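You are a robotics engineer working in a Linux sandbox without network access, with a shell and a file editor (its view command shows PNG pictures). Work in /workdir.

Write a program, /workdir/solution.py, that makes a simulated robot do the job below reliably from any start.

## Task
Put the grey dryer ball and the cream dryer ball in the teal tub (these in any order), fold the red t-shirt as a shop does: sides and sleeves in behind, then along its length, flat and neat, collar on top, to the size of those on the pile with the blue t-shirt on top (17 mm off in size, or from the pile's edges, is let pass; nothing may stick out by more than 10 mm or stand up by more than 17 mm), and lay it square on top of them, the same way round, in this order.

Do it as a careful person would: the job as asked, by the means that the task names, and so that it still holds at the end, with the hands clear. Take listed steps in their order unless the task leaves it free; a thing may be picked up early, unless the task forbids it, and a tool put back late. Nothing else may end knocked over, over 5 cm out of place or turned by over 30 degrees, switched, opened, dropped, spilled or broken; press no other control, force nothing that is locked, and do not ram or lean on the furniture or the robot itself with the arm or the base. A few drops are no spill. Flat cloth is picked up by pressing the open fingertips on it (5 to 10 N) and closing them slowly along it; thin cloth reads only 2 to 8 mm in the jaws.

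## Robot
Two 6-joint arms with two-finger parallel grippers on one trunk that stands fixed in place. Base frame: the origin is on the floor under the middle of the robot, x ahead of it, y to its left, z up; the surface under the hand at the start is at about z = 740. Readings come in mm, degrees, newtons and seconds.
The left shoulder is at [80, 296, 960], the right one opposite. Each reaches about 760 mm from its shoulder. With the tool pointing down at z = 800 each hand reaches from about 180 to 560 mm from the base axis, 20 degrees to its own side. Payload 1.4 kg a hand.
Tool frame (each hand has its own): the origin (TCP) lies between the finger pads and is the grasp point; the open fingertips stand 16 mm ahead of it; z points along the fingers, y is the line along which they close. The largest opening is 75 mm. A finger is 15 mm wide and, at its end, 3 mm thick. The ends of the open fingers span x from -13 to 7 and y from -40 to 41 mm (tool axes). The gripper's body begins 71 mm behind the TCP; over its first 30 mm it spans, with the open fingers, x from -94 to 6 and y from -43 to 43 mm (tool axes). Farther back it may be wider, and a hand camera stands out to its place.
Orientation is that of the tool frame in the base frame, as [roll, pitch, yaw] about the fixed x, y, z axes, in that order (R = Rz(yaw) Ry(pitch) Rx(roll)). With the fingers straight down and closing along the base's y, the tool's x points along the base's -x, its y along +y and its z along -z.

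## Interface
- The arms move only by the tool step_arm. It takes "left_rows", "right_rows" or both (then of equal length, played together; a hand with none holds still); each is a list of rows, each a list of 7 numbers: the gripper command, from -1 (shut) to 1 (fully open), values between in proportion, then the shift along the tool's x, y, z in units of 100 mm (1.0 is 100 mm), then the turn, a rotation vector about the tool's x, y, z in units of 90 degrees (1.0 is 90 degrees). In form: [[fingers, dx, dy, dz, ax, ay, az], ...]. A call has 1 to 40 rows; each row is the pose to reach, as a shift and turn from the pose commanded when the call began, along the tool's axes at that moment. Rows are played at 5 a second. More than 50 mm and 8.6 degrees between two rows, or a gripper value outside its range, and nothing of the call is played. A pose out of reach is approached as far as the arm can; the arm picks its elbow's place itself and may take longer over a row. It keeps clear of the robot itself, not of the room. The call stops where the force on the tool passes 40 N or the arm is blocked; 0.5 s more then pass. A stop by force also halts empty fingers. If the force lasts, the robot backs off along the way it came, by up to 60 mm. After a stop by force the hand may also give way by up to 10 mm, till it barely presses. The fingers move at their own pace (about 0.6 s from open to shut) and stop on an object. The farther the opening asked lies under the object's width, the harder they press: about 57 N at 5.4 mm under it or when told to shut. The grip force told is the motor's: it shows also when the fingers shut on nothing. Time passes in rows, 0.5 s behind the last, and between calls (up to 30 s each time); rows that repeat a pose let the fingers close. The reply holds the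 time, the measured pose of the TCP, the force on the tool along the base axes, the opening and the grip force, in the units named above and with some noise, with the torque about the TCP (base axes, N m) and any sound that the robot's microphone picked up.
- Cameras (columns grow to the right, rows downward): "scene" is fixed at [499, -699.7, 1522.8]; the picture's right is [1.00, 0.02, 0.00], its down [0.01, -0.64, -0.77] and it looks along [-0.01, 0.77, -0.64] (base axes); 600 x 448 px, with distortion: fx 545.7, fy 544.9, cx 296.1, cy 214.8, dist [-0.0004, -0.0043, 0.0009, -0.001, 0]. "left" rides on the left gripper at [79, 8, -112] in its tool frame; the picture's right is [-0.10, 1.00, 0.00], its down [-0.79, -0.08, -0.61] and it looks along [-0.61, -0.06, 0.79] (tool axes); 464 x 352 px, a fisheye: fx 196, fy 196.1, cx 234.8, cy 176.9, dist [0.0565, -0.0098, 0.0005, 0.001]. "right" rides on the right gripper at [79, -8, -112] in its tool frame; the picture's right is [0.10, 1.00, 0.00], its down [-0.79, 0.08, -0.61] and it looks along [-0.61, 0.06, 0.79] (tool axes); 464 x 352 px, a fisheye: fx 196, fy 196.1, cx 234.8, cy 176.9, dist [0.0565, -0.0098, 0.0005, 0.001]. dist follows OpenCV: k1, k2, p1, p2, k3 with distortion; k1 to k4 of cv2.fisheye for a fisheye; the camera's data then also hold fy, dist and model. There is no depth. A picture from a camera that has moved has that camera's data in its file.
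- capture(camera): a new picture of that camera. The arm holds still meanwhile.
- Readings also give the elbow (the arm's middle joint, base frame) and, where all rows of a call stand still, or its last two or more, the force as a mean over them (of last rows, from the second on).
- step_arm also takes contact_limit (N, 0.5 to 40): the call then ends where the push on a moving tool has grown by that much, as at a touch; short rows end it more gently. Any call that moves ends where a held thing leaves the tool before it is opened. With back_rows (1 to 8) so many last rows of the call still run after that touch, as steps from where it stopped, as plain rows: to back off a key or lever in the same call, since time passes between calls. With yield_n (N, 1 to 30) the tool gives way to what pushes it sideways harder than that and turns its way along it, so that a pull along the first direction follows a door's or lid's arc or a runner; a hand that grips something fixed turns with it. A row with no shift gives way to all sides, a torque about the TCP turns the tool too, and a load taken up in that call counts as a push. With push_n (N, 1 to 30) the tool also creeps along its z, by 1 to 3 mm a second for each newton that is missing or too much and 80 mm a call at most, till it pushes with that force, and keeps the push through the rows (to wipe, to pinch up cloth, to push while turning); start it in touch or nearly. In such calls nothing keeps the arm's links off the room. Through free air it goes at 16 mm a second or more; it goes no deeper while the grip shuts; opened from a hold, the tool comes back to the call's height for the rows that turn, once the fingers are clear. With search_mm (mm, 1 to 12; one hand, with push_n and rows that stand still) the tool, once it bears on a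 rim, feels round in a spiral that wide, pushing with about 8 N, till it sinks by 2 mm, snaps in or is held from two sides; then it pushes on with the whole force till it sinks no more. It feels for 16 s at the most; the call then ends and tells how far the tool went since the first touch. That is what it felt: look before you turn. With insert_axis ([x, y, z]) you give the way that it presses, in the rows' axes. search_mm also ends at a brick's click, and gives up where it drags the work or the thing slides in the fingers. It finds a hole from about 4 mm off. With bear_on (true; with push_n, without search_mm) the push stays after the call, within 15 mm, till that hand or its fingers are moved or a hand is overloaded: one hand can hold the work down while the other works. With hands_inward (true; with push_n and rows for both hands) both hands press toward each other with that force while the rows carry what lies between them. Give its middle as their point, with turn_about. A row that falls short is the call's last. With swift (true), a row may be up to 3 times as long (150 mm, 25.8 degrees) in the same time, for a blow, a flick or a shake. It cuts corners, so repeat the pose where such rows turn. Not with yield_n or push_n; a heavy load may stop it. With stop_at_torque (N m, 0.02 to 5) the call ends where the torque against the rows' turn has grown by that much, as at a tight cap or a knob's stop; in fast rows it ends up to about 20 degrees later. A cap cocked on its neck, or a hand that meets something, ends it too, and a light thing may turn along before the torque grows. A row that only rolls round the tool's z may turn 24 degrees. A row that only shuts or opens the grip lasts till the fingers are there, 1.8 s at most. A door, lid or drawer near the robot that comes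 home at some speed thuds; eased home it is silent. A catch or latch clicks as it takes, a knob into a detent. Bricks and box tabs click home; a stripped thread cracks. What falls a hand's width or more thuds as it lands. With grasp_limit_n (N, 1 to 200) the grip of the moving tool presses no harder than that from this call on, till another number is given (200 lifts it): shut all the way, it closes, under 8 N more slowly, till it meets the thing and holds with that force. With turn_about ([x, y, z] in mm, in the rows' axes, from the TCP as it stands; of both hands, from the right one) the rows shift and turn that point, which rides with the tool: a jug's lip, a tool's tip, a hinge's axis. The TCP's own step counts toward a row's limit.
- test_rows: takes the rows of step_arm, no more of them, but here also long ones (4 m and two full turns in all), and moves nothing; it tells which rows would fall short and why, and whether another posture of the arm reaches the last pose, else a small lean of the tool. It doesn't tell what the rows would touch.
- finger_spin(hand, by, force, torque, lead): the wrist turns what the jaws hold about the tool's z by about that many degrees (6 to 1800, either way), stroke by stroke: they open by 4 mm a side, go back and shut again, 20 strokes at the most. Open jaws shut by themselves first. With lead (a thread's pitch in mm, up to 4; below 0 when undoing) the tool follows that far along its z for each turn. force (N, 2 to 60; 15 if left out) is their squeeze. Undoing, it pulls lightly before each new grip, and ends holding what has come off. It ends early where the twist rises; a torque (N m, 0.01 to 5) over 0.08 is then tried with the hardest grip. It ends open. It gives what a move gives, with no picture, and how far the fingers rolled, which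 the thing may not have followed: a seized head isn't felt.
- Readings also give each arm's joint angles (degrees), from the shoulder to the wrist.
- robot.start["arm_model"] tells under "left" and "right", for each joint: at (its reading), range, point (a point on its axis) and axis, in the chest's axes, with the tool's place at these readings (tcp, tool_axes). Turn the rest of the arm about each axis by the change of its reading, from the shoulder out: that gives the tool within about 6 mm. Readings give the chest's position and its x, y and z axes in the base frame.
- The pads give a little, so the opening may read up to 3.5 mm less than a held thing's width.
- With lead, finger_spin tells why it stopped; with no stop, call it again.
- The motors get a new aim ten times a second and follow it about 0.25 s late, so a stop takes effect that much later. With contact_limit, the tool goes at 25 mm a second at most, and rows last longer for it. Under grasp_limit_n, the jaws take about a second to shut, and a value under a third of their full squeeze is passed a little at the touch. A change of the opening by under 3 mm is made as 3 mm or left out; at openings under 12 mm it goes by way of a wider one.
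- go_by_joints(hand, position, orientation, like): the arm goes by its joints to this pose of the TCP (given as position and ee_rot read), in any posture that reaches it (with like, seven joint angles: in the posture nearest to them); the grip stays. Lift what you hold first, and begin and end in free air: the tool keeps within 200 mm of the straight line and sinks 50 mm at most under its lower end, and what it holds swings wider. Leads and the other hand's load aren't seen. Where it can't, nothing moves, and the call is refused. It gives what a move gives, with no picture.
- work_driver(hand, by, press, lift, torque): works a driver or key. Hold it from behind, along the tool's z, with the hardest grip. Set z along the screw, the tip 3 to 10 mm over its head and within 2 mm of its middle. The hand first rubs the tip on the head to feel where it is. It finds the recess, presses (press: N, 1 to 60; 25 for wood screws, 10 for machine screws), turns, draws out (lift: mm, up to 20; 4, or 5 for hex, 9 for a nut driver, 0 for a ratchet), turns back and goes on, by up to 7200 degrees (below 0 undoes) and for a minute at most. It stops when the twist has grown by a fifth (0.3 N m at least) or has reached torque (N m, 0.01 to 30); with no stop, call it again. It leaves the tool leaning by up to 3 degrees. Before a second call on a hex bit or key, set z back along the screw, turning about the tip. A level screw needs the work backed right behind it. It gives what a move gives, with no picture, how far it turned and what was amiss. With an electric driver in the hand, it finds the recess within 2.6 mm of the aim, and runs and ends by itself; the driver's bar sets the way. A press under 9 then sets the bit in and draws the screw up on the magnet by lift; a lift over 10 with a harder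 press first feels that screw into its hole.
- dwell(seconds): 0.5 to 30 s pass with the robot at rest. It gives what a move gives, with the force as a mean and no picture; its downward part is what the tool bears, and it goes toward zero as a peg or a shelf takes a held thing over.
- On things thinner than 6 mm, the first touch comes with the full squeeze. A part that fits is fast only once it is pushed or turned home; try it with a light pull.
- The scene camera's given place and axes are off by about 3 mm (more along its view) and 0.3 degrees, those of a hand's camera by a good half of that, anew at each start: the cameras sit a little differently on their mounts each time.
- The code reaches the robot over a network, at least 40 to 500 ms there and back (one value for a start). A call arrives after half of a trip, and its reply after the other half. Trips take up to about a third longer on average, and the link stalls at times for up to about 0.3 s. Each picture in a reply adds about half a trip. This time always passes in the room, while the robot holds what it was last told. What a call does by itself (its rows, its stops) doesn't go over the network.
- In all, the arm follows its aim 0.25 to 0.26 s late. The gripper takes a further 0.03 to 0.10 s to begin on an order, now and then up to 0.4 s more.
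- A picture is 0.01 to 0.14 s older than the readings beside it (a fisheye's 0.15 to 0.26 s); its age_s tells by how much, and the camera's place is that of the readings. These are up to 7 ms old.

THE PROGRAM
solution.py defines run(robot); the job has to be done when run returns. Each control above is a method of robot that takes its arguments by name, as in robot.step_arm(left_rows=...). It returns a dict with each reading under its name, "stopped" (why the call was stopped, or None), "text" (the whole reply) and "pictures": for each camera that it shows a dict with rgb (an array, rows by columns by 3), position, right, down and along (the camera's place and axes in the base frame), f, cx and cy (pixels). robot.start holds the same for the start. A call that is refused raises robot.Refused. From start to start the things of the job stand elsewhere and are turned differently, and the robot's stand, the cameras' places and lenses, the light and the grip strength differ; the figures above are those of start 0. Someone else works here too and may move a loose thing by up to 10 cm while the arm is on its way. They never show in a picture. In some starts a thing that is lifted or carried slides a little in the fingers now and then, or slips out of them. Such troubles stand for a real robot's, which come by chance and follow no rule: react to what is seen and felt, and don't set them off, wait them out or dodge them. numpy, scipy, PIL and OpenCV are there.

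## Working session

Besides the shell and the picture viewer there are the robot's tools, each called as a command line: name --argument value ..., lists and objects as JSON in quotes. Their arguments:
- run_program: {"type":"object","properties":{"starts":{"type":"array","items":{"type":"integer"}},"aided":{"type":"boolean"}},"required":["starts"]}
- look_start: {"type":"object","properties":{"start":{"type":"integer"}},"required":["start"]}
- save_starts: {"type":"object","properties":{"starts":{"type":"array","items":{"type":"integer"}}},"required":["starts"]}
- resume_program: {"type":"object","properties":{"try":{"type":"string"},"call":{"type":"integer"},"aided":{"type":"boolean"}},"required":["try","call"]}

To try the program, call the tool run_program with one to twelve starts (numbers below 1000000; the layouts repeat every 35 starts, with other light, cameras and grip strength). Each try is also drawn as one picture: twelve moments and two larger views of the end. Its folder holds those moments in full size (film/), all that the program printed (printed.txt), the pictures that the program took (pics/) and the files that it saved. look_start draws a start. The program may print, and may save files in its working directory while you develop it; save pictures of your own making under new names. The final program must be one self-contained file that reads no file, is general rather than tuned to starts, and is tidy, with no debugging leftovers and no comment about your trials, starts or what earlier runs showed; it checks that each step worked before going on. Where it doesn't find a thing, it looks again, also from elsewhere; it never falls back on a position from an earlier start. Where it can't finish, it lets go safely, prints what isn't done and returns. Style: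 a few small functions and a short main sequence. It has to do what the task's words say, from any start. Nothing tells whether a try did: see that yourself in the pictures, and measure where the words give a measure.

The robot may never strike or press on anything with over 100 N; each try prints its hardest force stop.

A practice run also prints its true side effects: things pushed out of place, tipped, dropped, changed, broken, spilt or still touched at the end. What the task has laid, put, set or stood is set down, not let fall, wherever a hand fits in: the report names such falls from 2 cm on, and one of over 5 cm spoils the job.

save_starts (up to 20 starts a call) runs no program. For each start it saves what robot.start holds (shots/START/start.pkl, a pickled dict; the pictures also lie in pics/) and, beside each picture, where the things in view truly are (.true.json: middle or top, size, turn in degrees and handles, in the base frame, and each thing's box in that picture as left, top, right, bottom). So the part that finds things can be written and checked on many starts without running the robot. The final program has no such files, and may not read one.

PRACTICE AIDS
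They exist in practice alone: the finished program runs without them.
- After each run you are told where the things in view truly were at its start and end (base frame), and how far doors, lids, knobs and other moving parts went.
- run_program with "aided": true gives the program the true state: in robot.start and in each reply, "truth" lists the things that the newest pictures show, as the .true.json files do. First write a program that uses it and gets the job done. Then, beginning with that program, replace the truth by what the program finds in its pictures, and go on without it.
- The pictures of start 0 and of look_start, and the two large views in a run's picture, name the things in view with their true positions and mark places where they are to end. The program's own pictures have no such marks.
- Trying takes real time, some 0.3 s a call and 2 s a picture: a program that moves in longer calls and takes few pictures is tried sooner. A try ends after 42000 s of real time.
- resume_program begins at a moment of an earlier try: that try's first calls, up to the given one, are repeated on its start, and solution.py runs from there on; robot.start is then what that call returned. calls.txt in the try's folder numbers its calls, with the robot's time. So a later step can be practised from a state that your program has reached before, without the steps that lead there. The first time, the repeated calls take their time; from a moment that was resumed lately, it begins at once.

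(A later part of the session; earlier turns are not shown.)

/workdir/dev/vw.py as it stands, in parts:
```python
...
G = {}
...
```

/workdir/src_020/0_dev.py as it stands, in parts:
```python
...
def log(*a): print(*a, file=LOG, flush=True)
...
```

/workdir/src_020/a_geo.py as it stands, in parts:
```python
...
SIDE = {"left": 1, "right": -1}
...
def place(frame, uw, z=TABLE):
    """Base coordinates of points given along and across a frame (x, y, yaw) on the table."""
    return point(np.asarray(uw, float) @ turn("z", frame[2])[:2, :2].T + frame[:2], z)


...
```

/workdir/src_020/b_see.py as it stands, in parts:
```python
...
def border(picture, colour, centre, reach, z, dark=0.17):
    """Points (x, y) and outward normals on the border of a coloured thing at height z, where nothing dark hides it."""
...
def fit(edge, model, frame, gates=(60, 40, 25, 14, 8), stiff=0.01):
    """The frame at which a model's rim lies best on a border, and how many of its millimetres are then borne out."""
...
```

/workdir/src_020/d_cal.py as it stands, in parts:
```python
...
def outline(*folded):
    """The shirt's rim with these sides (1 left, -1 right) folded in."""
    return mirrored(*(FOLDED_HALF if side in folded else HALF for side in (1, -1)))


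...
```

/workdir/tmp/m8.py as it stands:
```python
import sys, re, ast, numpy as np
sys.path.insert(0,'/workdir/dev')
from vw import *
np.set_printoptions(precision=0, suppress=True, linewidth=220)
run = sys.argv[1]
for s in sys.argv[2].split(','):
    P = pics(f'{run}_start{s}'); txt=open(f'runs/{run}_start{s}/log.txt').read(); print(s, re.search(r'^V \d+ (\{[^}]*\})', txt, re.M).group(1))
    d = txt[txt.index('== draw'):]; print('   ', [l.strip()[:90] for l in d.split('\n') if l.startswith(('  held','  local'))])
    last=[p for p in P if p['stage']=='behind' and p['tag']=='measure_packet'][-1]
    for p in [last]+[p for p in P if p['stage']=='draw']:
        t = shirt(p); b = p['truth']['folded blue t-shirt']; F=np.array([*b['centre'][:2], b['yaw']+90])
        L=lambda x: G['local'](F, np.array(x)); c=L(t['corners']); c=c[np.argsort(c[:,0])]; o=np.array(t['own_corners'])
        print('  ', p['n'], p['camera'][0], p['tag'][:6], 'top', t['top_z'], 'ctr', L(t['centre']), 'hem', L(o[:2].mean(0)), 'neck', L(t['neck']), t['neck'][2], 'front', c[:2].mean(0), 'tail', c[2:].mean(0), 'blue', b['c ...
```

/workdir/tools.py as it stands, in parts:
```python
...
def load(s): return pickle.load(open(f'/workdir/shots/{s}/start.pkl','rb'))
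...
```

View /workdir/v/a1.png

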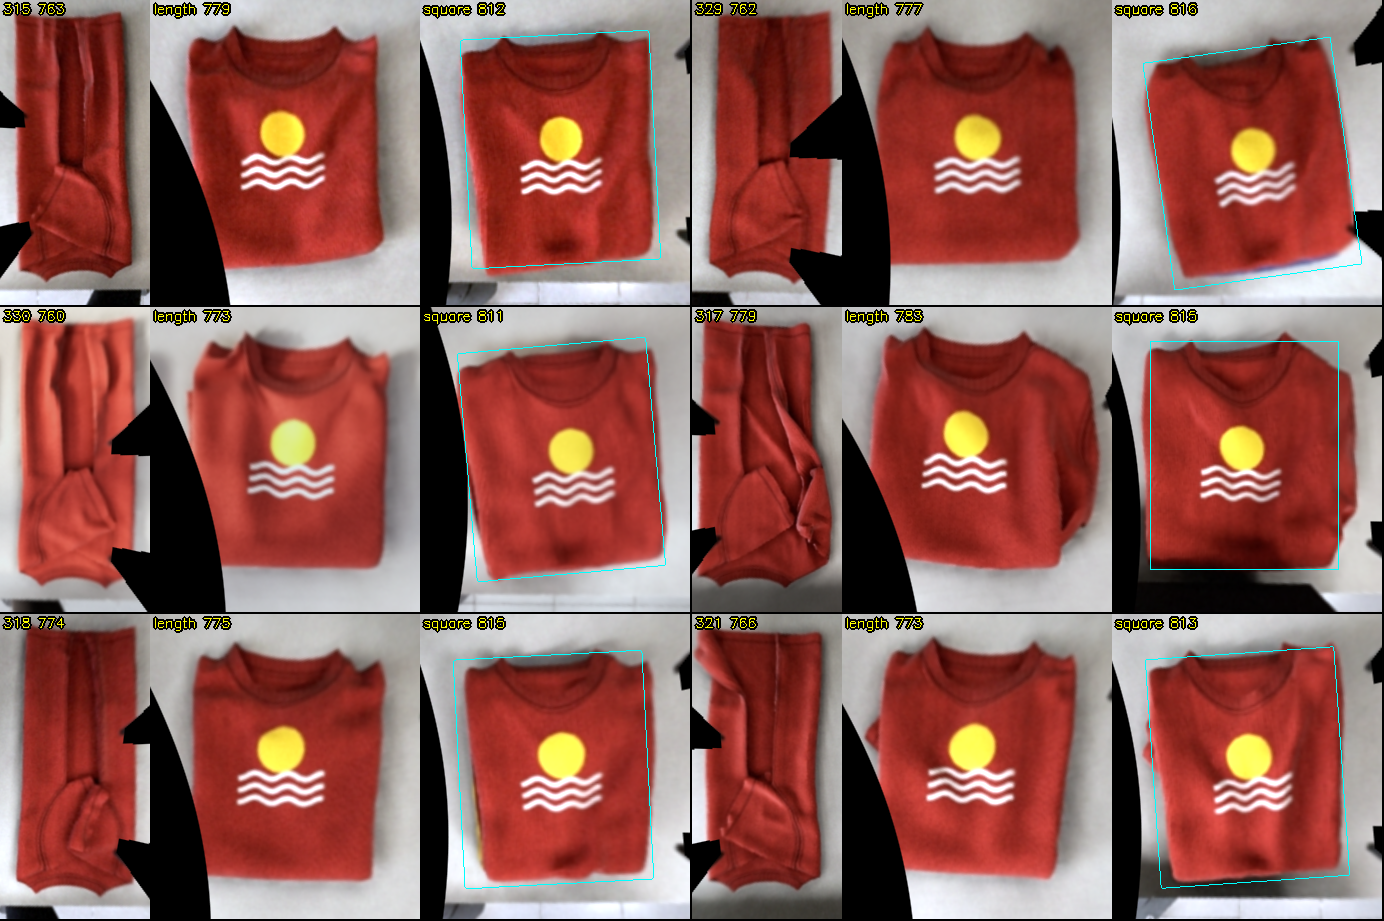

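View /workdir/v/a2.png

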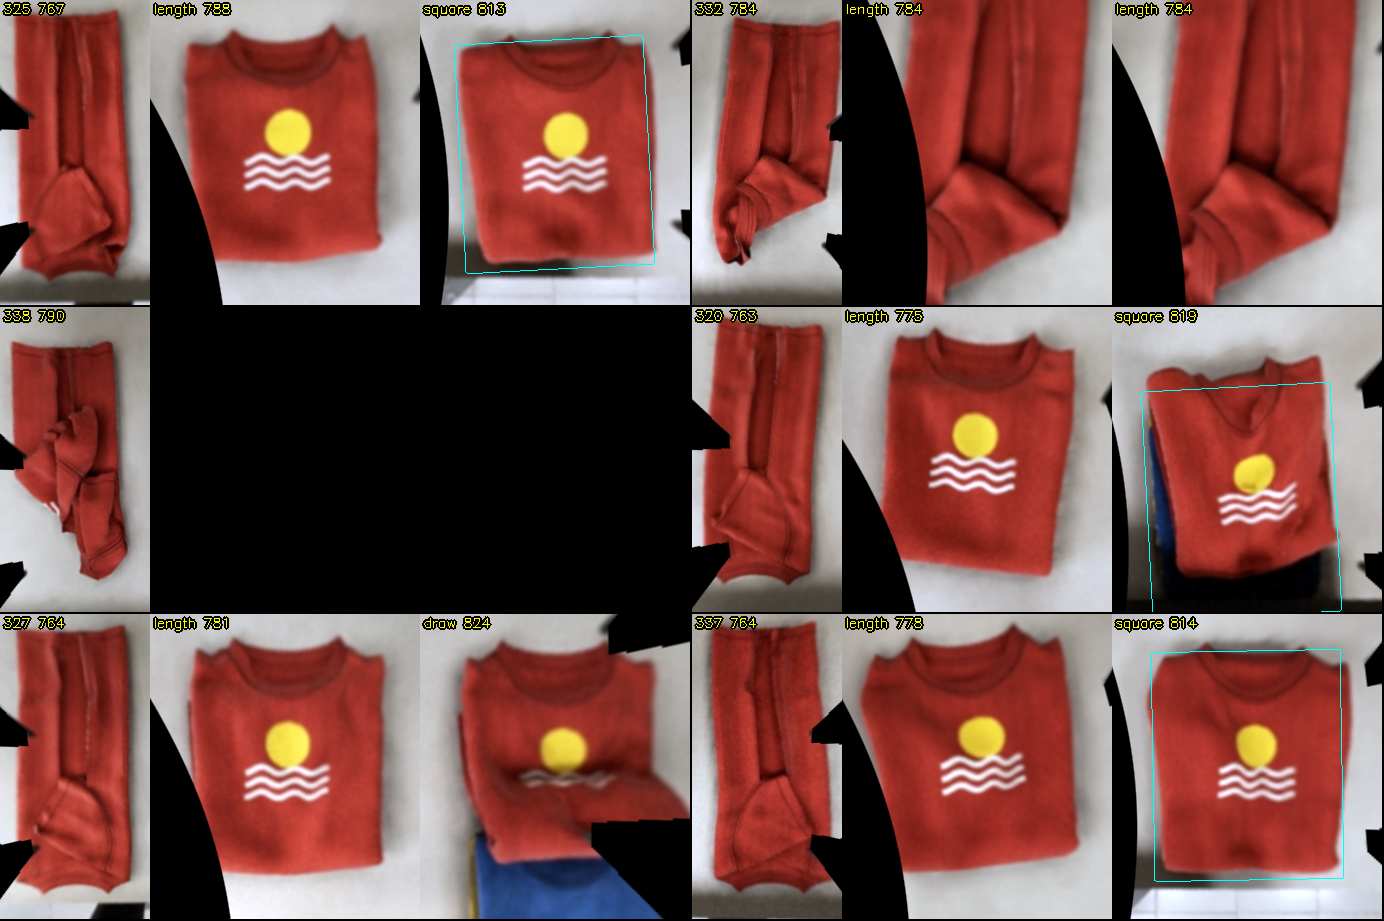

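```bash
cd /workdir && grep -B14 -A10 "left the tool" runs/014_start154/log.txt | cut -c1-190; echo ------; grep -B14 -A10 "left the tool" runs/015_start179/log.txt | cut -c1-190; python tmp/m8.py 020 329,325 | cut -c1-160
```

```text
== side 2 [256.5|1200]
  back -14
[263.1|1215] travel/play l at [270.2 450.1 959.7] err [ 0.2  0.1 -0.3] rot [ 0.2  0.  -0.1] F [3.2 1.2 0.4] w 75.0
[266.4|1224] travel/play r at [ 559.5 -202.9  788.8] err [-0.6  2.6  2.8] rot [ 0.3 -0.3  0. ] F [-6.9 -1.   1.3] w 30.1
[270.9|1238] travel/play l at [247.9 -93.4 787.2] err [ 2.2 -1.7  1.2] rot [ 0.  -0.5  0.2] F [1.2 0.3 2.6] w 29.9
  pic 41 right pinch side 2
  local right [-3.6  9.4  0. ] 170 tilt [ 2.  -0.1 -0. ] True
  pic 42 left pinch side 2
  local left [ 1.4 15.9  0. ] 104 tilt [ 2.  -0.1 -0. ] True
[274.1|1303] pinch/play r at [ 552.7 -195.9  743.3] err [-3.8  0.3  2.3] rot [ 0.2  0.4 -0.1] F [-1.5 -0.8  7.1] w 29.9
[274.1|1303] pinch/play l at [249.2 -79.8 746.1] err [ 2.  -4.1  5.1] rot [-0.6 -0.7 -0.1] F [-2.9  2.4  8.8] w 29.9
[276.0|1413] pinch/play r at [ 554.7 -174.5  744.3] err [1.1 6.4 3.3] rot [ 1.5 -0.1  0.2] F [-5.1 -3.4  6.1] w 2.0
[276.0|1413] pinch/play l at [248.2 -62.8 746.8] err [-1.9  2.   5.8] rot [ 0.6  0.1 -0.3] F [ 1.4 -6.4  7.2] w 1.3
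  held {'right': array([ 333.1, -236. ]), 'left': array([  18.3, -146.5])}
  TEXT fold_side/play ['stopped in row 9 (left hand): the held thing left the tool; the commanded pose is now the measured one']
[279.1|1550] fold_side/play r at [562.  -52.7 857.3] err [ -11.4 -169.6   40. ] rot [-8.1  6.8 -1.5] F [ 0.6 -0.4 -0.1] w 2.0
[279.1|1550] fold_side/play l at [248.7 -21.8 787.3] err [ -50.4 -253.1  -87.3] rot [ 0.6 -0.1 -0.1] F [-0.9 -0.1 -0.7] w 0.0
[283.2|1672] travel/play l at [267.2 450.1 960.9] err [-2.8  0.1  0.9] rot [-0.7 -0.2  0.2] F [ 0.5  0.1 -1. ] w 24.0
[284.3|1711] travel/play l at [271.  449.1 960.2] err [ 1.  -0.9  0.2] rot [ 0.2 -0.3  0.2] F [-1.6 -0.7 -0.3] w 24.0
[288.0|1773] travel/play r at [395.9  -3.5 924.8] err [-0.2  1.8 -3.7] rot [ 0.5  0.4 -0.1] F [3.8 3.2 0.2] w 75.0
[289.4|1777] travel/play r at [396.8  -4.7 930.1] err [0.7 0.6 1.6] rot [-0.1 -0.3  0.1] F [8.9 7.  2.8] w 75.0
  pic 43 right find_shirt side 2
  cloth [240.9  82.   -4.3] 664
TRUTH side 2 {'centre': [469.0, 33.0, 745.0], 'corners': [[638.0, -82.0, 747.0], [675.0, 126.0, 748.0], [250.0, 154.0, 754.0], [239.0, -78.0, 751.0]], 'top_z': 763.0, 'own_corners': [[239.0,
== centre [289.4|1779]
------
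  held {'left': array([338.2, 236.6])}
[235.3|1194] pinch/play r at [252.3  89.9 744.8] err [-1.  -1.6  3.8] rot [-0.2  0.4 -0. ] F [-1.6 -5.1  1.4] w 22.6
  TEXT travel/play ['right hand out of reach, approached as far as the arm can: row 1 (row 1: the arm would meet the other arm; short by 8.0 mm and 1.0 degrees)']
[236.2|1240] travel/play r at [251.  100.9 764.8] err [ 0.2  0.6 -7.2] rot [ 1.1  0.3 -0. ] F [ 0.7 -0.4  1.3] w 29.6
  TEXT travel/play ['right hand out of reach, approached as far as the arm can: row 1 (row 1: the arm would meet the other arm; short by 7.0 mm and 1.0 degrees)']
[237.1|1286] travel/play r at [250.5 100.5 764.5] err [-0.3  0.3 -7.5] rot [1.  0.4 0. ] F [ 2.4  2.7 -0.4] w 29.6
  TEXT travel/play ['right hand out of reach, approached as far as the arm can: row 1 (row 1: the arm would meet the other arm; short by 9.0 mm and 1.0 degrees)']
[238.0|1327] travel/play r at [250.3 100.6 764.6] err [-0.5  0.4 -7.4] rot [1.  0.4 0. ] F [ 1.6  2.3 -0.1] w 29.6
  pic 43 right pinch side 2
  local right [ 0.4 -7.3  0. ] 136 tilt [-5. -0. -0.] True
  TEXT pinch/play ['right hand out of reach, approached as far as the arm can: row 1 (row 1: the arm would meet the other arm; short by 17.0 mm and 1.0 degrees)']
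[239.1|1370] pinch/play r at [250.3 100.5 764.5] err [-1.   7.6 23.5] rot [1.  0.4 0. ] F [2.  2.4 0.3] w 29.6
[240.8|1443] pinch/play r at [253.4  85.8 744.4] err [3.  0.3 3.4] rot [-0.1 -1.6 -0. ] F [2.5 5.3 6.9] w 1.4
  held {'left': array([338.2, 236.6]), 'right': array([ 15.1, 150.1])}
  TEXT carry/play ['stopped in row 4 (right hand): the held thing left the tool; the commanded pose is now the measured one']
[242.8|1498] carry/play l at [570.3 143.2 789.5] err [ -7.  249.7 -26.9] rot [19.9 17.6  2. ] F [-0.1  0.5  0.6] w 1.8
[242.8|1498] carry/play r at [255.3  86.2 765. ] err [ -36.4  312.6 -110.9] rot [-20.4  -1.1   0.1] F [-0.1 -0.4 -0.1] w 0.0
[248.3|1615] carry/play l at [ 573.6 -107.9  809.7] err [-3.7 -1.4 -6.6] rot [0.3 0.7 0.1] F [ 3.  -1.9 -2. ] w 23.8
[248.3|1615] carry/play r at [ 291.4 -224.8  878.1] err [-0.3  1.6  2.3] rot [ 0.3  0.2 -0.1] F [-5.6  2.4 -1. ] w 24.0
[250.6|1621] travel/play r at [ 269.3 -447.5  960.9] err [-0.7  2.5  0.9] rot [ 0.3 -0.1 -0.2] F [-1.4  0.8 -2.3] w 24.0
[251.4|1623] travel/play r at [ 269.2 -448.8  961. ] err [-0.8  1.2  1. ] rot [0.  0.1 0.1] F [-2.4  2.7 -2.1] w 24.0
[255.3|1631] travel/play l at [401.2  -4.  926.6] err [ 0.7 -0.9 -2.1] rot [-0.   0.4  0.5] F [ 2.9 -1.4 -0.2] w 74.8
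[256.2|1633] travel/play l at [400.7  -3.7 929.2] err [ 0.2 -0.6  0.5] rot [ 0.1  0.1 -0.3] F [ 9.  -8.2  3.2] w 74.8
  pic 44 left find_shirt side 2
  cloth [236.4 -51.   -1.8] 998
329 {}
    ['local right [1.1 4.  0. ] 254 tilt [0. 0. 0.] True', "held {'right': array([27.5,  5.8])}"]
   51 r measur top 777.0 ctr [264.  10.] hem [332.   6.] neck [385.  17.] 742.0 front [162.  12.] tail [374.  18.] blue 391.0
   53 r pinch top 777.0 ctr [264.  10.] hem [332.   6.] neck [385.  17.] 742.0 front [162.  12.] tail [374.  18.] blue 391.0
   54 r draw_o top 864.0 ctr [213.  12.] hem [266.   6.] neck [324.  15.] 742.0 front [133.  16.] tail [312.  15.] blue 391.0
   55 r draw_o top 871.0 ctr [116.  -0.] hem [165.  -5.] neck [225.   6.] 742.0 front [29.  2.] tail [214.   8.] blue 391.0
   56 r measur top 821.0 ctr [11.  2.] hem [80. -2.] neck [123.   5.] 764.0 front [-93.   6.] tail [124.   2.] blue 383.0
   57 r measur top 821.0 ctr [11.  2.] hem [80. -2.] neck [123.   5.] 764.0 front [-93.   6.] tail [124.   2.] blue 383.0
325 {'slip': [('roll_over', 'left', 4, 0)]}
    ['local right [-1.7  3.6  0. ] 238 tilt [0. 0. 0.] True', "held {'right': array([28.8,  4.8])}"]
   56 r measur top 788.0 ctr [259.   9.] hem [325.   6.] neck [381.   5.] 742.0 front [161.   8.] tail [374.  15.] blue 335.0
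   58 r pinch top 788.0 ctr [259.   9.] hem [325.   6.] neck [381.   5.] 742.0 front [161.   8.] tail [374.  15.] blue 335.0
   59 r draw_o top 895.0 ctr [204.  -2.] hem [245. -16.] neck [305. -28.] 742.0 front [143.   2.] tail [300. -18.] blue 335.0
   60 r draw_o top 895.0 ctr [107.  16.] hem [152.   5.] neck [207. -10.] 742.0 front [34. 16.] tail [203.   1.] blue 335.0
   61 r measur top 828.0 ctr [ 2. -0.] hem [71. -2.] neck [121. -12.] 772.0 front [-97.  -1.] tail [114.  -1.] blue 329.0
```

```bash
cd /workdir && for d in runs/01[5-9]* runs/020*; do echo "$(basename $d) $(grep 'pinch/play\|carry/play' $d/log.txt | grep -v TEXT | awk '{w=$NF; if (w<9) printf "%s%s:%s ", substr($2,1,1), $3, w}')"; done | cut -c1-230
```

```text
015_start177 pl:2.0 pr:2.0 pr:2.0 pl:2.2 pl:2.4 pr:2.8 cl:2.2 cr:2.4 pr:8.4 cr:8.0 
015_start178 pr:1.9 pl:2.2 pl:1.9 pr:0.0 pr:0.0 pr:0.0 pr:0.0 
015_start179 pr:2.2 pl:2.0 pl:1.8 pr:1.2 pr:1.4 cl:1.8 cr:0.0 pl:2.6 pr:2.2 cl:2.2 cr:2.2 pr:8.8 cr:4.0 
015_start180 pr:2.2 pl:2.2 pl:1.9 pr:2.6 pl:2.6 pr:4.2 cl:2.2 cr:2.6 pr:3.5 cr:3.5 
015_start183 pr:2.2 pl:1.9 pl:2.2 pr:2.4 pl:2.4 pr:2.6 cl:2.2 cr:2.4 pr:3.8 cr:3.6 
015_start184 pr:1.8 pl:2.2 pl:2.2 pr:2.5 pl:2.5 pr:2.5 cl:2.2 cr:2.5 pr:3.6 cr:3.6 
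015_start187 pr:2.0 pl:1.7 pl:2.2 pr:0.0 pr:2.2 pl:2.2 pr:2.2 cl:2.2 cr:2.2 pr:6.2 cr:5.0 
015_start188 pl:2.1 pr:2.3 pr:2.6 pl:2.1 pl:2.3 pr:2.6 cl:2.1 cr:2.3 pr:7.3 cr:3.4 
015_start190 pl:2.1 pr:2.4 pr:1.8 pl:2.1 pl:0.0 pr:2.4 pl:0.0 pl:2.1 cl:2.1 cr:2.1 pr:4.5 cr:4.5 
015_start191 pl:2.2 pr:2.2 pr:2.5 pl:2.2 pl:2.2 pr:4.3 cl:2.2 cr:2.5 pr:4.0 cr:3.6 
015_start196 pl:2.3 pr:2.3 pr:2.0 pl:2.0 pl:2.7 pr:3.9 cl:2.7 cr:3.9 pr:6.2 cr:5.9 
015_start201 pl:2.0 pr:2.4 pr:2.0 pl:2.2 pl:2.2 pr:2.4 cl:2.2 cr:2.2 pr:6.4 cr:5.9 
016_start210 pr:1.9 pl:2.2 pl:2.2 pr:2.2 pl:2.8 pr:2.8 cl:2.6 cr:2.8 cl:2.5 cr:2.5 cl:2.5 cr:2.3 cl:2.5 cr:2.3 cl:2.5 cr:2.3 pr:3.5 cr:3.4 
016_start211 pr:2.1 pl:2.2 pl:1.9 pr:2.2 pl:3.0 pr:2.7 cl:2.9 cr:2.5 pr:3.4 cr:3.4 
016_start216 pr:2.0 pl:2.0 pl:2.0 pr:2.7 pl:2.4 pr:2.4 cl:2.4 cr:2.4 pr:3.7 cr:3.7 
016_start217 pr:2.2 pl:2.2 pl:2.0 pr:2.0 pl:4.3 pr:4.3 cl:2.5 cr:4.1 cl:2.5 cr:4.0 cl:2.5 cr:2.7 cl:2.5 cr:2.7 cl:2.5 cr:2.7 pr:5.9 cr:5.6 
016_start220 pl:2.2 pr:2.1 pr:2.1 pl:2.2 pl:2.9 pr:2.7 cl:2.6 cr:2.6 pr:3.5 cr:3.4 
016_start221 pl:2.2 pr:2.2 pr:1.9 pl:2.2 pl:1.9 pr:2.8 cl:1.9 cr:2.5 pr:4.3 cr:4.0 
016_start224 pl:1.8 pr:2.1 pr:2.1 pl:2.1 pl:2.9 pr:2.3 cl:2.9 cr:2.3 cl:2.9 cr:2.3 cl:2.9 cr:2.3 cl:2.9 cr:2.1 cl:2.9 cr:2.1 pr:8.1 cr:3.6 
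016_start227 pl:2.2 pr:2.4 pr:1.9 pl:1.9 pl:2.6 pr:2.9 cl:2.4 cr:2.9 pr:4.1 cr:3.8 
016_start228 pr:2.0 pl:2.0 pl:1.9 pr:2.0 pl:2.7 pr:2.7 cl:2.6 cr:2.6 pr:5.4 cr:4.9 
016_start229 pr:2.0 pl:2.2 pl:2.0 pr:2.1 pl:3.1 pr:2.9 cl:2.9 cr:2.9 cl:2.9 cr:2.8 cl:2.9 cr:2.7 cl:2.9 cr:2.7 cl:2.9 cr:2.7 pr:3.9 cr:3.6 
016_start230 pl:2.0 pr:2.0 pr:2.0 pl:2.5 pl:2.8 pr:3.0 cl:2.2 cr:2.8 pr:3.5 cr:3.5 
016_start239 pl:1.9 pr:2.2 pr:1.9 pl:2.2 pl:2.7 pr:2.4 cl:2.7 cr:2.4 pr:3.5 cr:3.5 
017_start247 pl:2.1 pr:2.1 pr:2.1 pl:2.1 pl:5.4 pr:5.0 cl:3.0 cr:4.6 cl:2.9 cr:2.9 cl:2.9 cr:2.9 cl:2.9 cr:2.9 cl:2.9 cr:2.9 pr:3.8 cr:3.4 cr:3.4 cr:3.4 cr:3.4 cr:3.4 cr:3.4 
017_start248 pr:1.9 pl:2.2 pl:1.9 pr:1.9 pl:2.2 pr:2.6 cl:2.2 cr:2.6 pr:3.8 cr:3.8 cr:3.8 cr:3.8 cr:3.8 cr:3.8 cr:3.8 
017_start249 pr:1.9 pl:1.9 pl:1.9 pr:2.4 pl:3.4 pr:2.4 cl:3.2 cr:2.2 pr:3.8 cr:3.7 cr:3.7 cr:3.7 cr:3.7 cr:3.5 cr:3.5 
017_start250 pr:2.2 pl:2.2 pl:1.9 pr:2.2 pl:2.7 pr:3.0 cl:2.7 cr:3.0 cl:2.7 cr:2.7 cl:2.7 cr:2.7 cl:2.7 cr:2.7 cl:2.7 cr:2.7 pr:3.8 cr:3.8 cr:3.8 cr:3.8 cr:3.8 cr:3.8 cr:3.8 
017_start253 pr:2.2 pl:1.9 pl:2.1 pr:2.3 pl:2.9 pr:3.3 cl:2.8 cr:3.2 pr:5.0 cr:4.8 cr:4.8 cr:4.8 cr:4.7 cr:4.7 cr:4.7 
017_start254 pr:2.1 pl:2.1 pl:1.9 pr:2.3 pl:2.9 pr:2.5 cl:2.9 cr:2.5 pr:4.0 cr:3.8 cr:3.8 cr:3.8 cr:3.8 cr:3.8 cr:3.8 
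017_start257 pr:1.7 pl:2.0 pl:2.0 pr:2.5 pl:2.8 pr:2.5 cl:2.5 cr:2.5 pr:5.9 cr:5.6 cr:5.6 cr:5.6 cr:5.6 cr:5.6 cr:5.6 
017_start258 pl:2.1 pr:2.1 pr:2.1 pl:1.7 pl:2.7 pr:2.9 cl:2.5 cr:2.7 pr:6.5 cr:6.3 cr:6.3 cr:6.1 cr:5.9 cr:5.7 cr:5.7 
017_start260 pl:2.1 pr:1.8 pr:2.1 pl:1.8 pl:2.6 pr:2.3 cl:2.6 cr:2.3 cl:2.3 cr:2.3 cl:2.3 cr:2.3 cl:2.3 cr:2.3 cl:2.3 cr:2.3 pr:3.9 cr:3.9 cr:3.9 cr:3.9 cr:3.9 cr:3.9 cr:3.9 
017_start261 pl:2.0 pr:2.5 pr:2.2 pl:2.2 pl:3.0 pr:2.5 cl:2.8 cr:2.5 pr:3.8 cr:3.8 cr:3.8 cr:3.8 cr:3.5 cr:3.5 cr:3.5 
017_start266 pl:2.0 pr:2.2 pr:2.0 pl:2.0 pl:2.8 pr:3.0 cl:2.5 cr:2.5 pr:4.8 cr:4.2 cr:4.2 cr:4.2 cr:4.2 cr:4.2 cr:4.2 
017_start271 pl:1.9 pr:2.2 pr:2.0 pl:2.2 pl:2.2 pr:2.5 cl:1.8 cr:2.4 pr:4.1 cr:3.8 cr:3.8 cr:3.8 cr:3.8 cr:3.8 cr:3.8 
018_start249 
018_start39 
019_start280 pr:0.0 pl:2.7 pl:2.7 pr:0.0 pr:0.0 pr:0.0 
019_start281 pr:1.9 pl:2.2 pl:2.2 pr:2.2 pl:2.5 pr:2.8 cl:2.5 cr:2.5 pr:4.0 cr:4.0 cr:3.7 cr:3.7 cr:3.7 
019_start284 pr:1.9 pl:2.2 pl:1.9 pr:2.2 pl:2.6 pr:2.6 cl:2.6 cr:2.6 pr:3.8 cr:3.5 cr:3.5 cr:3.5 cr:3.5 
019_start286 pr:2.2 pl:2.2 pl:2.2 pr:2.2 pl:3.1 pr:2.4 cl:2.9 cr:2.4 pr:4.0 cr:3.7 cr:3.7 cr:3.7 cr:3.7 
019_start287 pr:2.3 pl:2.3 pl:2.1 pr:2.1 pl:3.0 pr:2.5 cl:2.8 cr:2.3 pr:3.9 cr:3.9 cr:3.9 cr:3.9 cr:3.9 
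019_start290 pl:2.1 pr:2.4 pr:2.1 pl:2.1 pl:2.4 pr:3.0 cl:2.1 cr:2.7 pr:3.6 cr:3.6 cr:3.6 cr:3.6 cr:3.6 
019_start291 pl:2.0 pr:2.3 pr:2.0 pl:2.0 pl:2.3 pr:2.3 cl:2.0 cr:2.3 pr:3.5 cr:3.5 cr:3.5 cr:3.5 cr:3.5 
019_start294 pl:2.0 pr:2.5 pr:2.0 pl:1.9 pl:2.4 pr:3.1 cl:2.3 cr:2.9 pr:3.8 cr:3.7 cr:3.6 cr:3.6 cr:3.6 
019_start297 pl:2.0 pr:2.2 pr:2.0 pl:2.0 pl:2.2 pr:2.7 cl:2.0 cr:2.6 pr:4.8 cr:4.6 cr:4.6 cr:4.6 cr:4.6 
019_start299 pr:2.1 pl:2.1 pl:2.3 pr:2.1 pl:2.9 pr:2.1 cl:2.9 cr:2.1 pr:4.2 cr:3.8 cr:3.6 cr:3.6 cr:3.6 
019_start309 pl:1.9 pr:2.2 pr:2.2 pl:2.0 pl:2.3 pr:2.4 cl:2.3 cr:2.2 pr:3.6 cr:3.6 cr:3.6 cr:3.6 cr:3.6 
019_start313 pl:2.0 pr:2.6 pr:2.0 pl:2.0 pl:2.6 pr:2.6 cl:2.6 cr:2.6 pr:4.1 cr:3.8 cr:3.8 cr:3.8 cr:3.8 
020_start315 pr:2.0 pl:2.2 pl:2.5 pr:2.2 pl:2.8 pr:2.5 cl:2.5 cr:2.5 pr:3.6 cr:3.6 cr:3.6 cr:3.6 
020_start317 pl:2.3 pr:2.3 pl:3.0 pr:2.3 pl:1.9 pl:2.7 pr:1.9 cl:2.3 cr:1.9 pr:3.4 cr:3.4 cr:3.4 cr:3.4 
020_start318 pr:2.1 pl:2.1 pl:2.1 pr:2.1 pl:2.4 pr:2.8 cl:2.4 cr:2.4 pr:3.5 cr:3.5 cr:3.5 cr:3.5 
020_start320 pr:1.9 pl:1.9 pl:1.9 pr:2.2 pl:2.5 pr:3.1 cl:2.5 cr:2.8 pr:4.7 pr:3.1 cr:3.1 cr:3.1 cr:3.1 
020_start321 pr:2.0 pl:2.2 pl:2.0 pr:2.8 pl:2.8 pr:2.8 cl:2.5 cr:2.5 pr:3.6 cr:3.6 cr:3.6 cr:3.6 
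020_start325 pl:2.2 pr:2.3 pr:2.2 pl:2.2 pl:2.9 pr:2.9 pl:2.5 pr:2.9 cl:2.5 cr:2.7 cr:4.9 cr:4.7 cr:4.7 
020_start327 pr:1.9 pl:2.2 pl:2.2 pr:1.9 pl:2.7 pr:3.8 cl:2.4 cr:3.5 pr:8.4 cr:7.8 
020_start329 pl:1.7 pr:2.4 pr:2.0 pl:1.7 pl:2.4 pr:2.7 cl:2.4 cr:2.7 pr:3.7 cr:3.4 cr:3.4 cr:3.4 
020_start330 pl:2.0 pr:2.0 pr:2.0 pl:1.6 pl:2.4 pr:2.8 cl:2.4 cr:2.8 pr:4.0 cr:4.0 cr:4.0 cr:4.0 
020_start332 pl:1.9 pr:2.2 pr:1.9 pl:2.1 pl:2.2 pr:2.9 pl:0.0 pr:0.0 pl:0.0 pr:0.0 pl:0.0 pr:0.0 pl:8.2 cl:0.0 cr:0.0 
020_start337 pl:2.1 pr:2.8 pr:2.1 pl:2.1 pl:2.1 pr:2.8 cl:1.8 cr:2.5 pr:3.9 cr:3.9 cr:3.9 pr:4.1 cr:3.9 cr:3.9 cr:3.9 
020_start338 pl:2.2 pr:2.1 pr:2.7 pl:2.0 pl:2.2 pr:2.2 pl:0.0 pr:0.0 pl:0.0 pr:0.0 pl:0.0 pr:0.0 pl:0.0 pr:0.0 
```

```bash
cd /workdir && python - <<'E'
import glob,re,collections
S=collections.defaultdict(list)
for f in sorted(glob.glob('runs/01[5-9]*/log.txt')+glob.glob('runs/020*/log.txt')):
    st=''
    for l in open(f):
        if l.startswith('=='): st=l[3:].split('[')[0].strip()
        m=re.match(r'  local (\w+) \[(.*?)\] (\d+) tilt .* (True|False)',l)
        if m:
            d=[float(x) for x in m[2].split()]
            S[st].append((int(m[3]),round((d[0]**2+d[1]**2)**.5),m[4],f[5:17]))
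for k,v in S.items():
    print(k,len(v),'lowest',sorted(v)[:12]); print('    largest shifts',sorted(v,key=lambda x:-x[1])[:6]); print('    false',[x for x in v if x[2]=='False'][:12])
E
```

```text
side 1 126 lowest [(0, 0, 'False', '019_start280'), (0, 0, 'False', '019_start280'), (0, 0, 'False', '019_start280'), (0, 0, 'False', '019_start280'), (94, 3, 'True', '020_start337'), (96, 5, 'True', '020_start320'), (98, 2, 'True', '016_start221'), (98, 3, 'True', '015_start184'), (98, 3, 'True', '017_start257'), (100, 3, 'True', '016_start228'), (100, 3, 'True', '019_start297'), (102, 2, 'True', '017_start260')]
    largest shifts [(252, 11, 'True', '020_start321'), (236, 10, 'True', '020_start321'), (174, 9, 'True', '015_start196'), (180, 9, 'True', '016_start210'), (154, 9, 'True', '020_start317'), (128, 8, 'True', '016_start239')]
    false [(0, 0, 'False', '019_start280'), (0, 0, 'False', '019_start280'), (0, 0, 'False', '019_start280'), (0, 0, 'False', '019_start280')]
side 2 123 lowest [(90, 3, 'True', '017_start250'), (90, 6, 'True', '020_start317'), (92, 3, 'True', '019_start291'), (92, 3, 'True', '020_start320'), (94, 3, 'True', '016_start211'), (94, 7, 'True', '020_start338'), (96, 3, 'True', '019_start290'), (96, 5, 'True', '015_start187'), (96, 5, 'True', '016_start228'), (96, 6, 'True', '017_start248'), (96, 13, 'False', '015_start178'), (98, 3, 'True', '015_start196')]
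    largest shifts [(96, 13, 'False', '015_start178'), (100, 13, 'False', '015_start178'), (140, 13, 'True', '017_start260'), (98, 12, 'True', '015_start178'), (156, 9, 'True', '020_start317'), (176, 9, 'True', '020_start318')]
    false [(96, 13, 'False', '015_start178'), (100, 13, 'False', '015_start178')]
length 136 lowest [(0, 0, 'False', '020_start332'), (0, 0, 'False', '020_start332'), (0, 0, 'False', '020_start332'), (0, 0, 'False', '020_start332'), (0, 0, 'False', '020_start338'), (0, 0, 'False', '020_start338'), (0, 0, 'False', '020_start338'), (0, 0, 'False', '020_start338'), (0, 0, 'False', '020_start338'), (16, 19, 'False', '020_start332'), (16, 29, 'False', '020_start338'), (16, 31, 'False', '020_start338')]
    largest shifts [(16, 32, 'False', '020_start338'), (16, 31, 'False', '020_start338'), (16, 29, 'False', '020_start338'), (116, 28, 'True', '020_start320'), (120, 27, 'True', '017_start250'), (120, 27, 'True', '020_start321')]
    false [(20, 18, 'False', '020_start332'), (0, 0, 'False', '020_start332'), (18, 18, 'False', '020_start332'), (0, 0, 'False', '020_start332'), (16, 19, 'False', '020_start332'), (0, 0, 'False', '020_start332'), (20, 18, 'False', '020_start332'), (0, 0, 'False', '020_start332'), (0, 0, 'False', '020_start338'), (16, 31, 'False', '020_start338'), (0, 0, 'False', '020_start338'), (0, 0, 'False', '020_start338')]
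draw 58 lowest [(184, 13, 'True', '020_start320'), (214, 3, 'True', '020_start337'), (218, 2, 'True', '017_start266'), (224, 4, 'True', '016_start230'), (224, 4, 'True', '017_start253'), (226, 1, 'True', '020_start321'), (228, 4, 'True', '019_start297'), (230, 2, 'True', '017_start247'), (230, 3, 'True', '017_start250'), (232, 2, 'True', '017_start271'), (232, 4, 'True', '019_start313'), (232, 4, 'True', '020_start327')]
    largest shifts [(184, 13, 'True', '020_start320'), (258, 11, 'True', '015_start179'), (232, 10, 'True', '015_start183'), (254, 5, 'True', '015_start180'), (232, 5, 'True', '016_start229'), (256, 5, 'True', '019_start286')]
    false []
```

```bash
cd /workdir && python - <<'E'
import glob,re,collections
for f in sorted(glob.glob('runs/01[679]*/log.txt')+glob.glob('runs/020*/log.txt')):
    st='';out=[]
    for l in open(f):
        if l.startswith('=='): st=l[3:].split('[')[0].strip()
        m=re.match(r'  local (\w+) \[(.*?)\] (\d+) tilt .* (True|False)',l)
        if m and st=='length': out.append(f"{m[1][0]} {[round(float(x)) for x in m[2].split()[:2]]} {m[3]}")
    print(f[5:17],' | '.join(out[:4]))
E
```

```text
016_start210 l [1, -12] 148 | r [3, 2] 156
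016_start211 l [-4, -8] 154 | r [-2, 0] 162
016_start216 l [-4, -9] 154 | r [-5, -4] 168
016_start217 l [0, -13] 146 | r [2, -1] 160
016_start220 l [-2, -16] 148 | r [0, 2] 156
016_start221 l [0, 0] 160 | r [-1, 11] 152
016_start224 l [4, 2] 156 | r [2, 13] 144
016_start227 l [0, 1] 162 | r [-2, 14] 148
016_start228 l [1, -9] 152 | r [-2, 3] 156
016_start229 l [-1, -13] 146 | r [1, 0] 158
016_start230 l [-3, -15] 150 | r [-1, 2] 154
016_start239 l [14, 1] 146 | r [9, 16] 132
017_start247 l [-3, -14] 148 | r [-2, 2] 160
017_start248 l [6, 1] 158 | r [1, 12] 148
017_start249 l [-2, 0] 160 | r [0, 8] 154
017_start250 l [12, -24] 128 | r [25, -10] 120
017_start253 l [13, 0] 130 | r [8, 19] 132
017_start254 l [-4, -11] 156 | r [-2, 1] 162
017_start257 l [0, -6] 156 | r [-1, -1] 162
017_start258 l [-4, 1] 164 | r [-5, 10] 154
017_start260 l [19, 2] 144 | r [14, 15] 128
017_start261 l [3, -15] 142 | r [4, 0] 150
017_start266 l [1, 2] 162 | r [-2, 16] 144
017_start271 l [-3, -9] 156 | r [-1, 1] 160
019_start280 
019_start281 l [-7, -10] 156 | r [-3, 1] 160
019_start284 l [-2, 2] 164 | r [-6, 15] 152
019_start286 l [9, -13] 140 | r [11, -2] 150
019_start287 l [-3, -15] 146 | r [-2, 0] 162
019_start290 l [0, -9] 154 | r [-5, 3] 162
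019_start291 l [2, 2] 158 | r [-1, 14] 146
019_start294 l [5, 1] 156 | r [0, 15] 148
019_start297 l [0, 1] 162 | r [-3, 12] 152
019_start299 l [-5, -16] 148 | r [0, 1] 160
019_start309 l [3, 3] 158 | r [-1, 15] 146
019_start313 l [-6, -11] 156 | r [-5, 0] 164
020_start315 l [-2, -13] 150 | r [2, 2] 154
020_start317 l [0, -8] 136 | r [-1, -1] 68
020_start318 l [9, 3] 150 | r [5, 10] 132
020_start320 l [13, -25] 116 | r [18, -1] 144
020_start321 l [17, -21] 120 | r [22, -5] 140
020_start325 l [-2, -11] 154 | r [-1, 2] 158 | l [4, -8] 146 | r [8, 14] 76
020_start327 l [-4, -9] 156 | r [-2, 0] 162
020_start329 l [11, 5] 154 | r [8, 13] 134
020_start330 l [10, 2] 152 | r [7, 10] 142
020_start332 l [10, 4] 156 | r [4, 18] 138 | l [-2, -18] 20 | r [0, 0] 0
020_start337 l [5, 7] 164 | r [1, 14] 144
020_start338 l [-1, -16] 138 | r [1, 1] 156 | l [0, 0] 0 | r [-4, 31] 16
```

```bash
cd /workdir && cat > tmp/gate.py <<'E'
import sys, glob, re, pickle, numpy as np, collections
sys.path.insert(0,'/workdir/dev')
from vw import G
globals().update({k:v for k,v in G.items() if not k.startswith('__')})
rng=np.random.default_rng(0); R=collections.defaultdict(list)
for d in sorted(glob.glob('/workdir/runs/019*')+glob.glob('/workdir/runs/020*')):
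    if d[-3:] in ('280','332','338','317'): continue
    st='';frame=None;first=None
    for l in open(d+'/log.txt'):
        if l.startswith('=='): st=l[3:].split('[')[0].strip(); n=0
        m=re.match(r'  cloth \[(.*?)\]',l)
        if m: frame=np.array(m[1].split(),float)
        m=re.match(r'  pic (\d+) (\w+) pinch',l)
        if m and st in('length','side 1','side 2') and n<2:
            n+=1
            p=pickle.load(open(f'{d}/p{int(m[1]):03d}.pkl','rb')); p['rgb']=p['rgb'].astype(np.float32)/160
            if st=='length': model,uw,z=outline(1,-1),[431,-SIDE[m[2]]*86],745
            else:
                if n==1: side=SIDE[m[2]]
                model=outline() if st=='side 1' else outline(-side); uw=[337,side*260] if n==1 else [16,side*166.5]; z=743
            ref=place(fit(border(p,'red',place(frame,uw),70,z),model,frame,(30,18,10,6),stiff=1)[0],uw)
            for amp in (0,15,25):
                for _ in range(1 if amp==0 else 4):
                    a=rng.uniform(0,6.28); f=frame+[amp*np.cos(a),amp*np.sin(a),0]
                    e=border(p,'red',place(f,uw),70,z)
                    for g in ((30,18,10,6),(45,30,18,10,6)):
                        s,sup=fit(e,model,f,g,stiff=1); R[st[:4],amp,g[0]].append((np.linalg.norm(place(s,uw)-ref),sup))
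for k,v in sorted(R.items()):
    v=np.array(v); print(k,len(v),'err>4:',(v[:,0]>4).sum(),'of which undetected',((v[:,0]>4)&(v[:,1]>50)).sum(),'max',v[:,0].max().round(1))
E
python tmp/gate.py
```

```text
('leng', 0, 30) 42 err>4: 0 of which undetected 0 max 0.0
('leng', 0, 45) 42 err>4: 0 of which undetected 0 max 1.0
('leng', 15, 30) 168 err>4: 2 of which undetected 2 max 5.6
('leng', 15, 45) 168 err>4: 1 of which undetected 1 max 7.1
('leng', 25, 30) 168 err>4: 9 of which undetected 2 max 105.8
('leng', 25, 45) 168 err>4: 4 of which undetected 4 max 8.4
('side', 0, 30) 80 err>4: 0 of which undetected 0 max 0.0
('side', 0, 45) 80 err>4: 0 of which undetected 0 max 0.2
('side', 15, 30) 320 err>4: 0 of which undetected 0 max 1.4
('side', 15, 45) 320 err>4: 0 of which undetected 0 max 1.0
('side', 25, 30) 320 err>4: 1 of which undetected 0 max 32.3
('side', 25, 45) 320 err>4: 0 of which undetected 0 max 2.4
```

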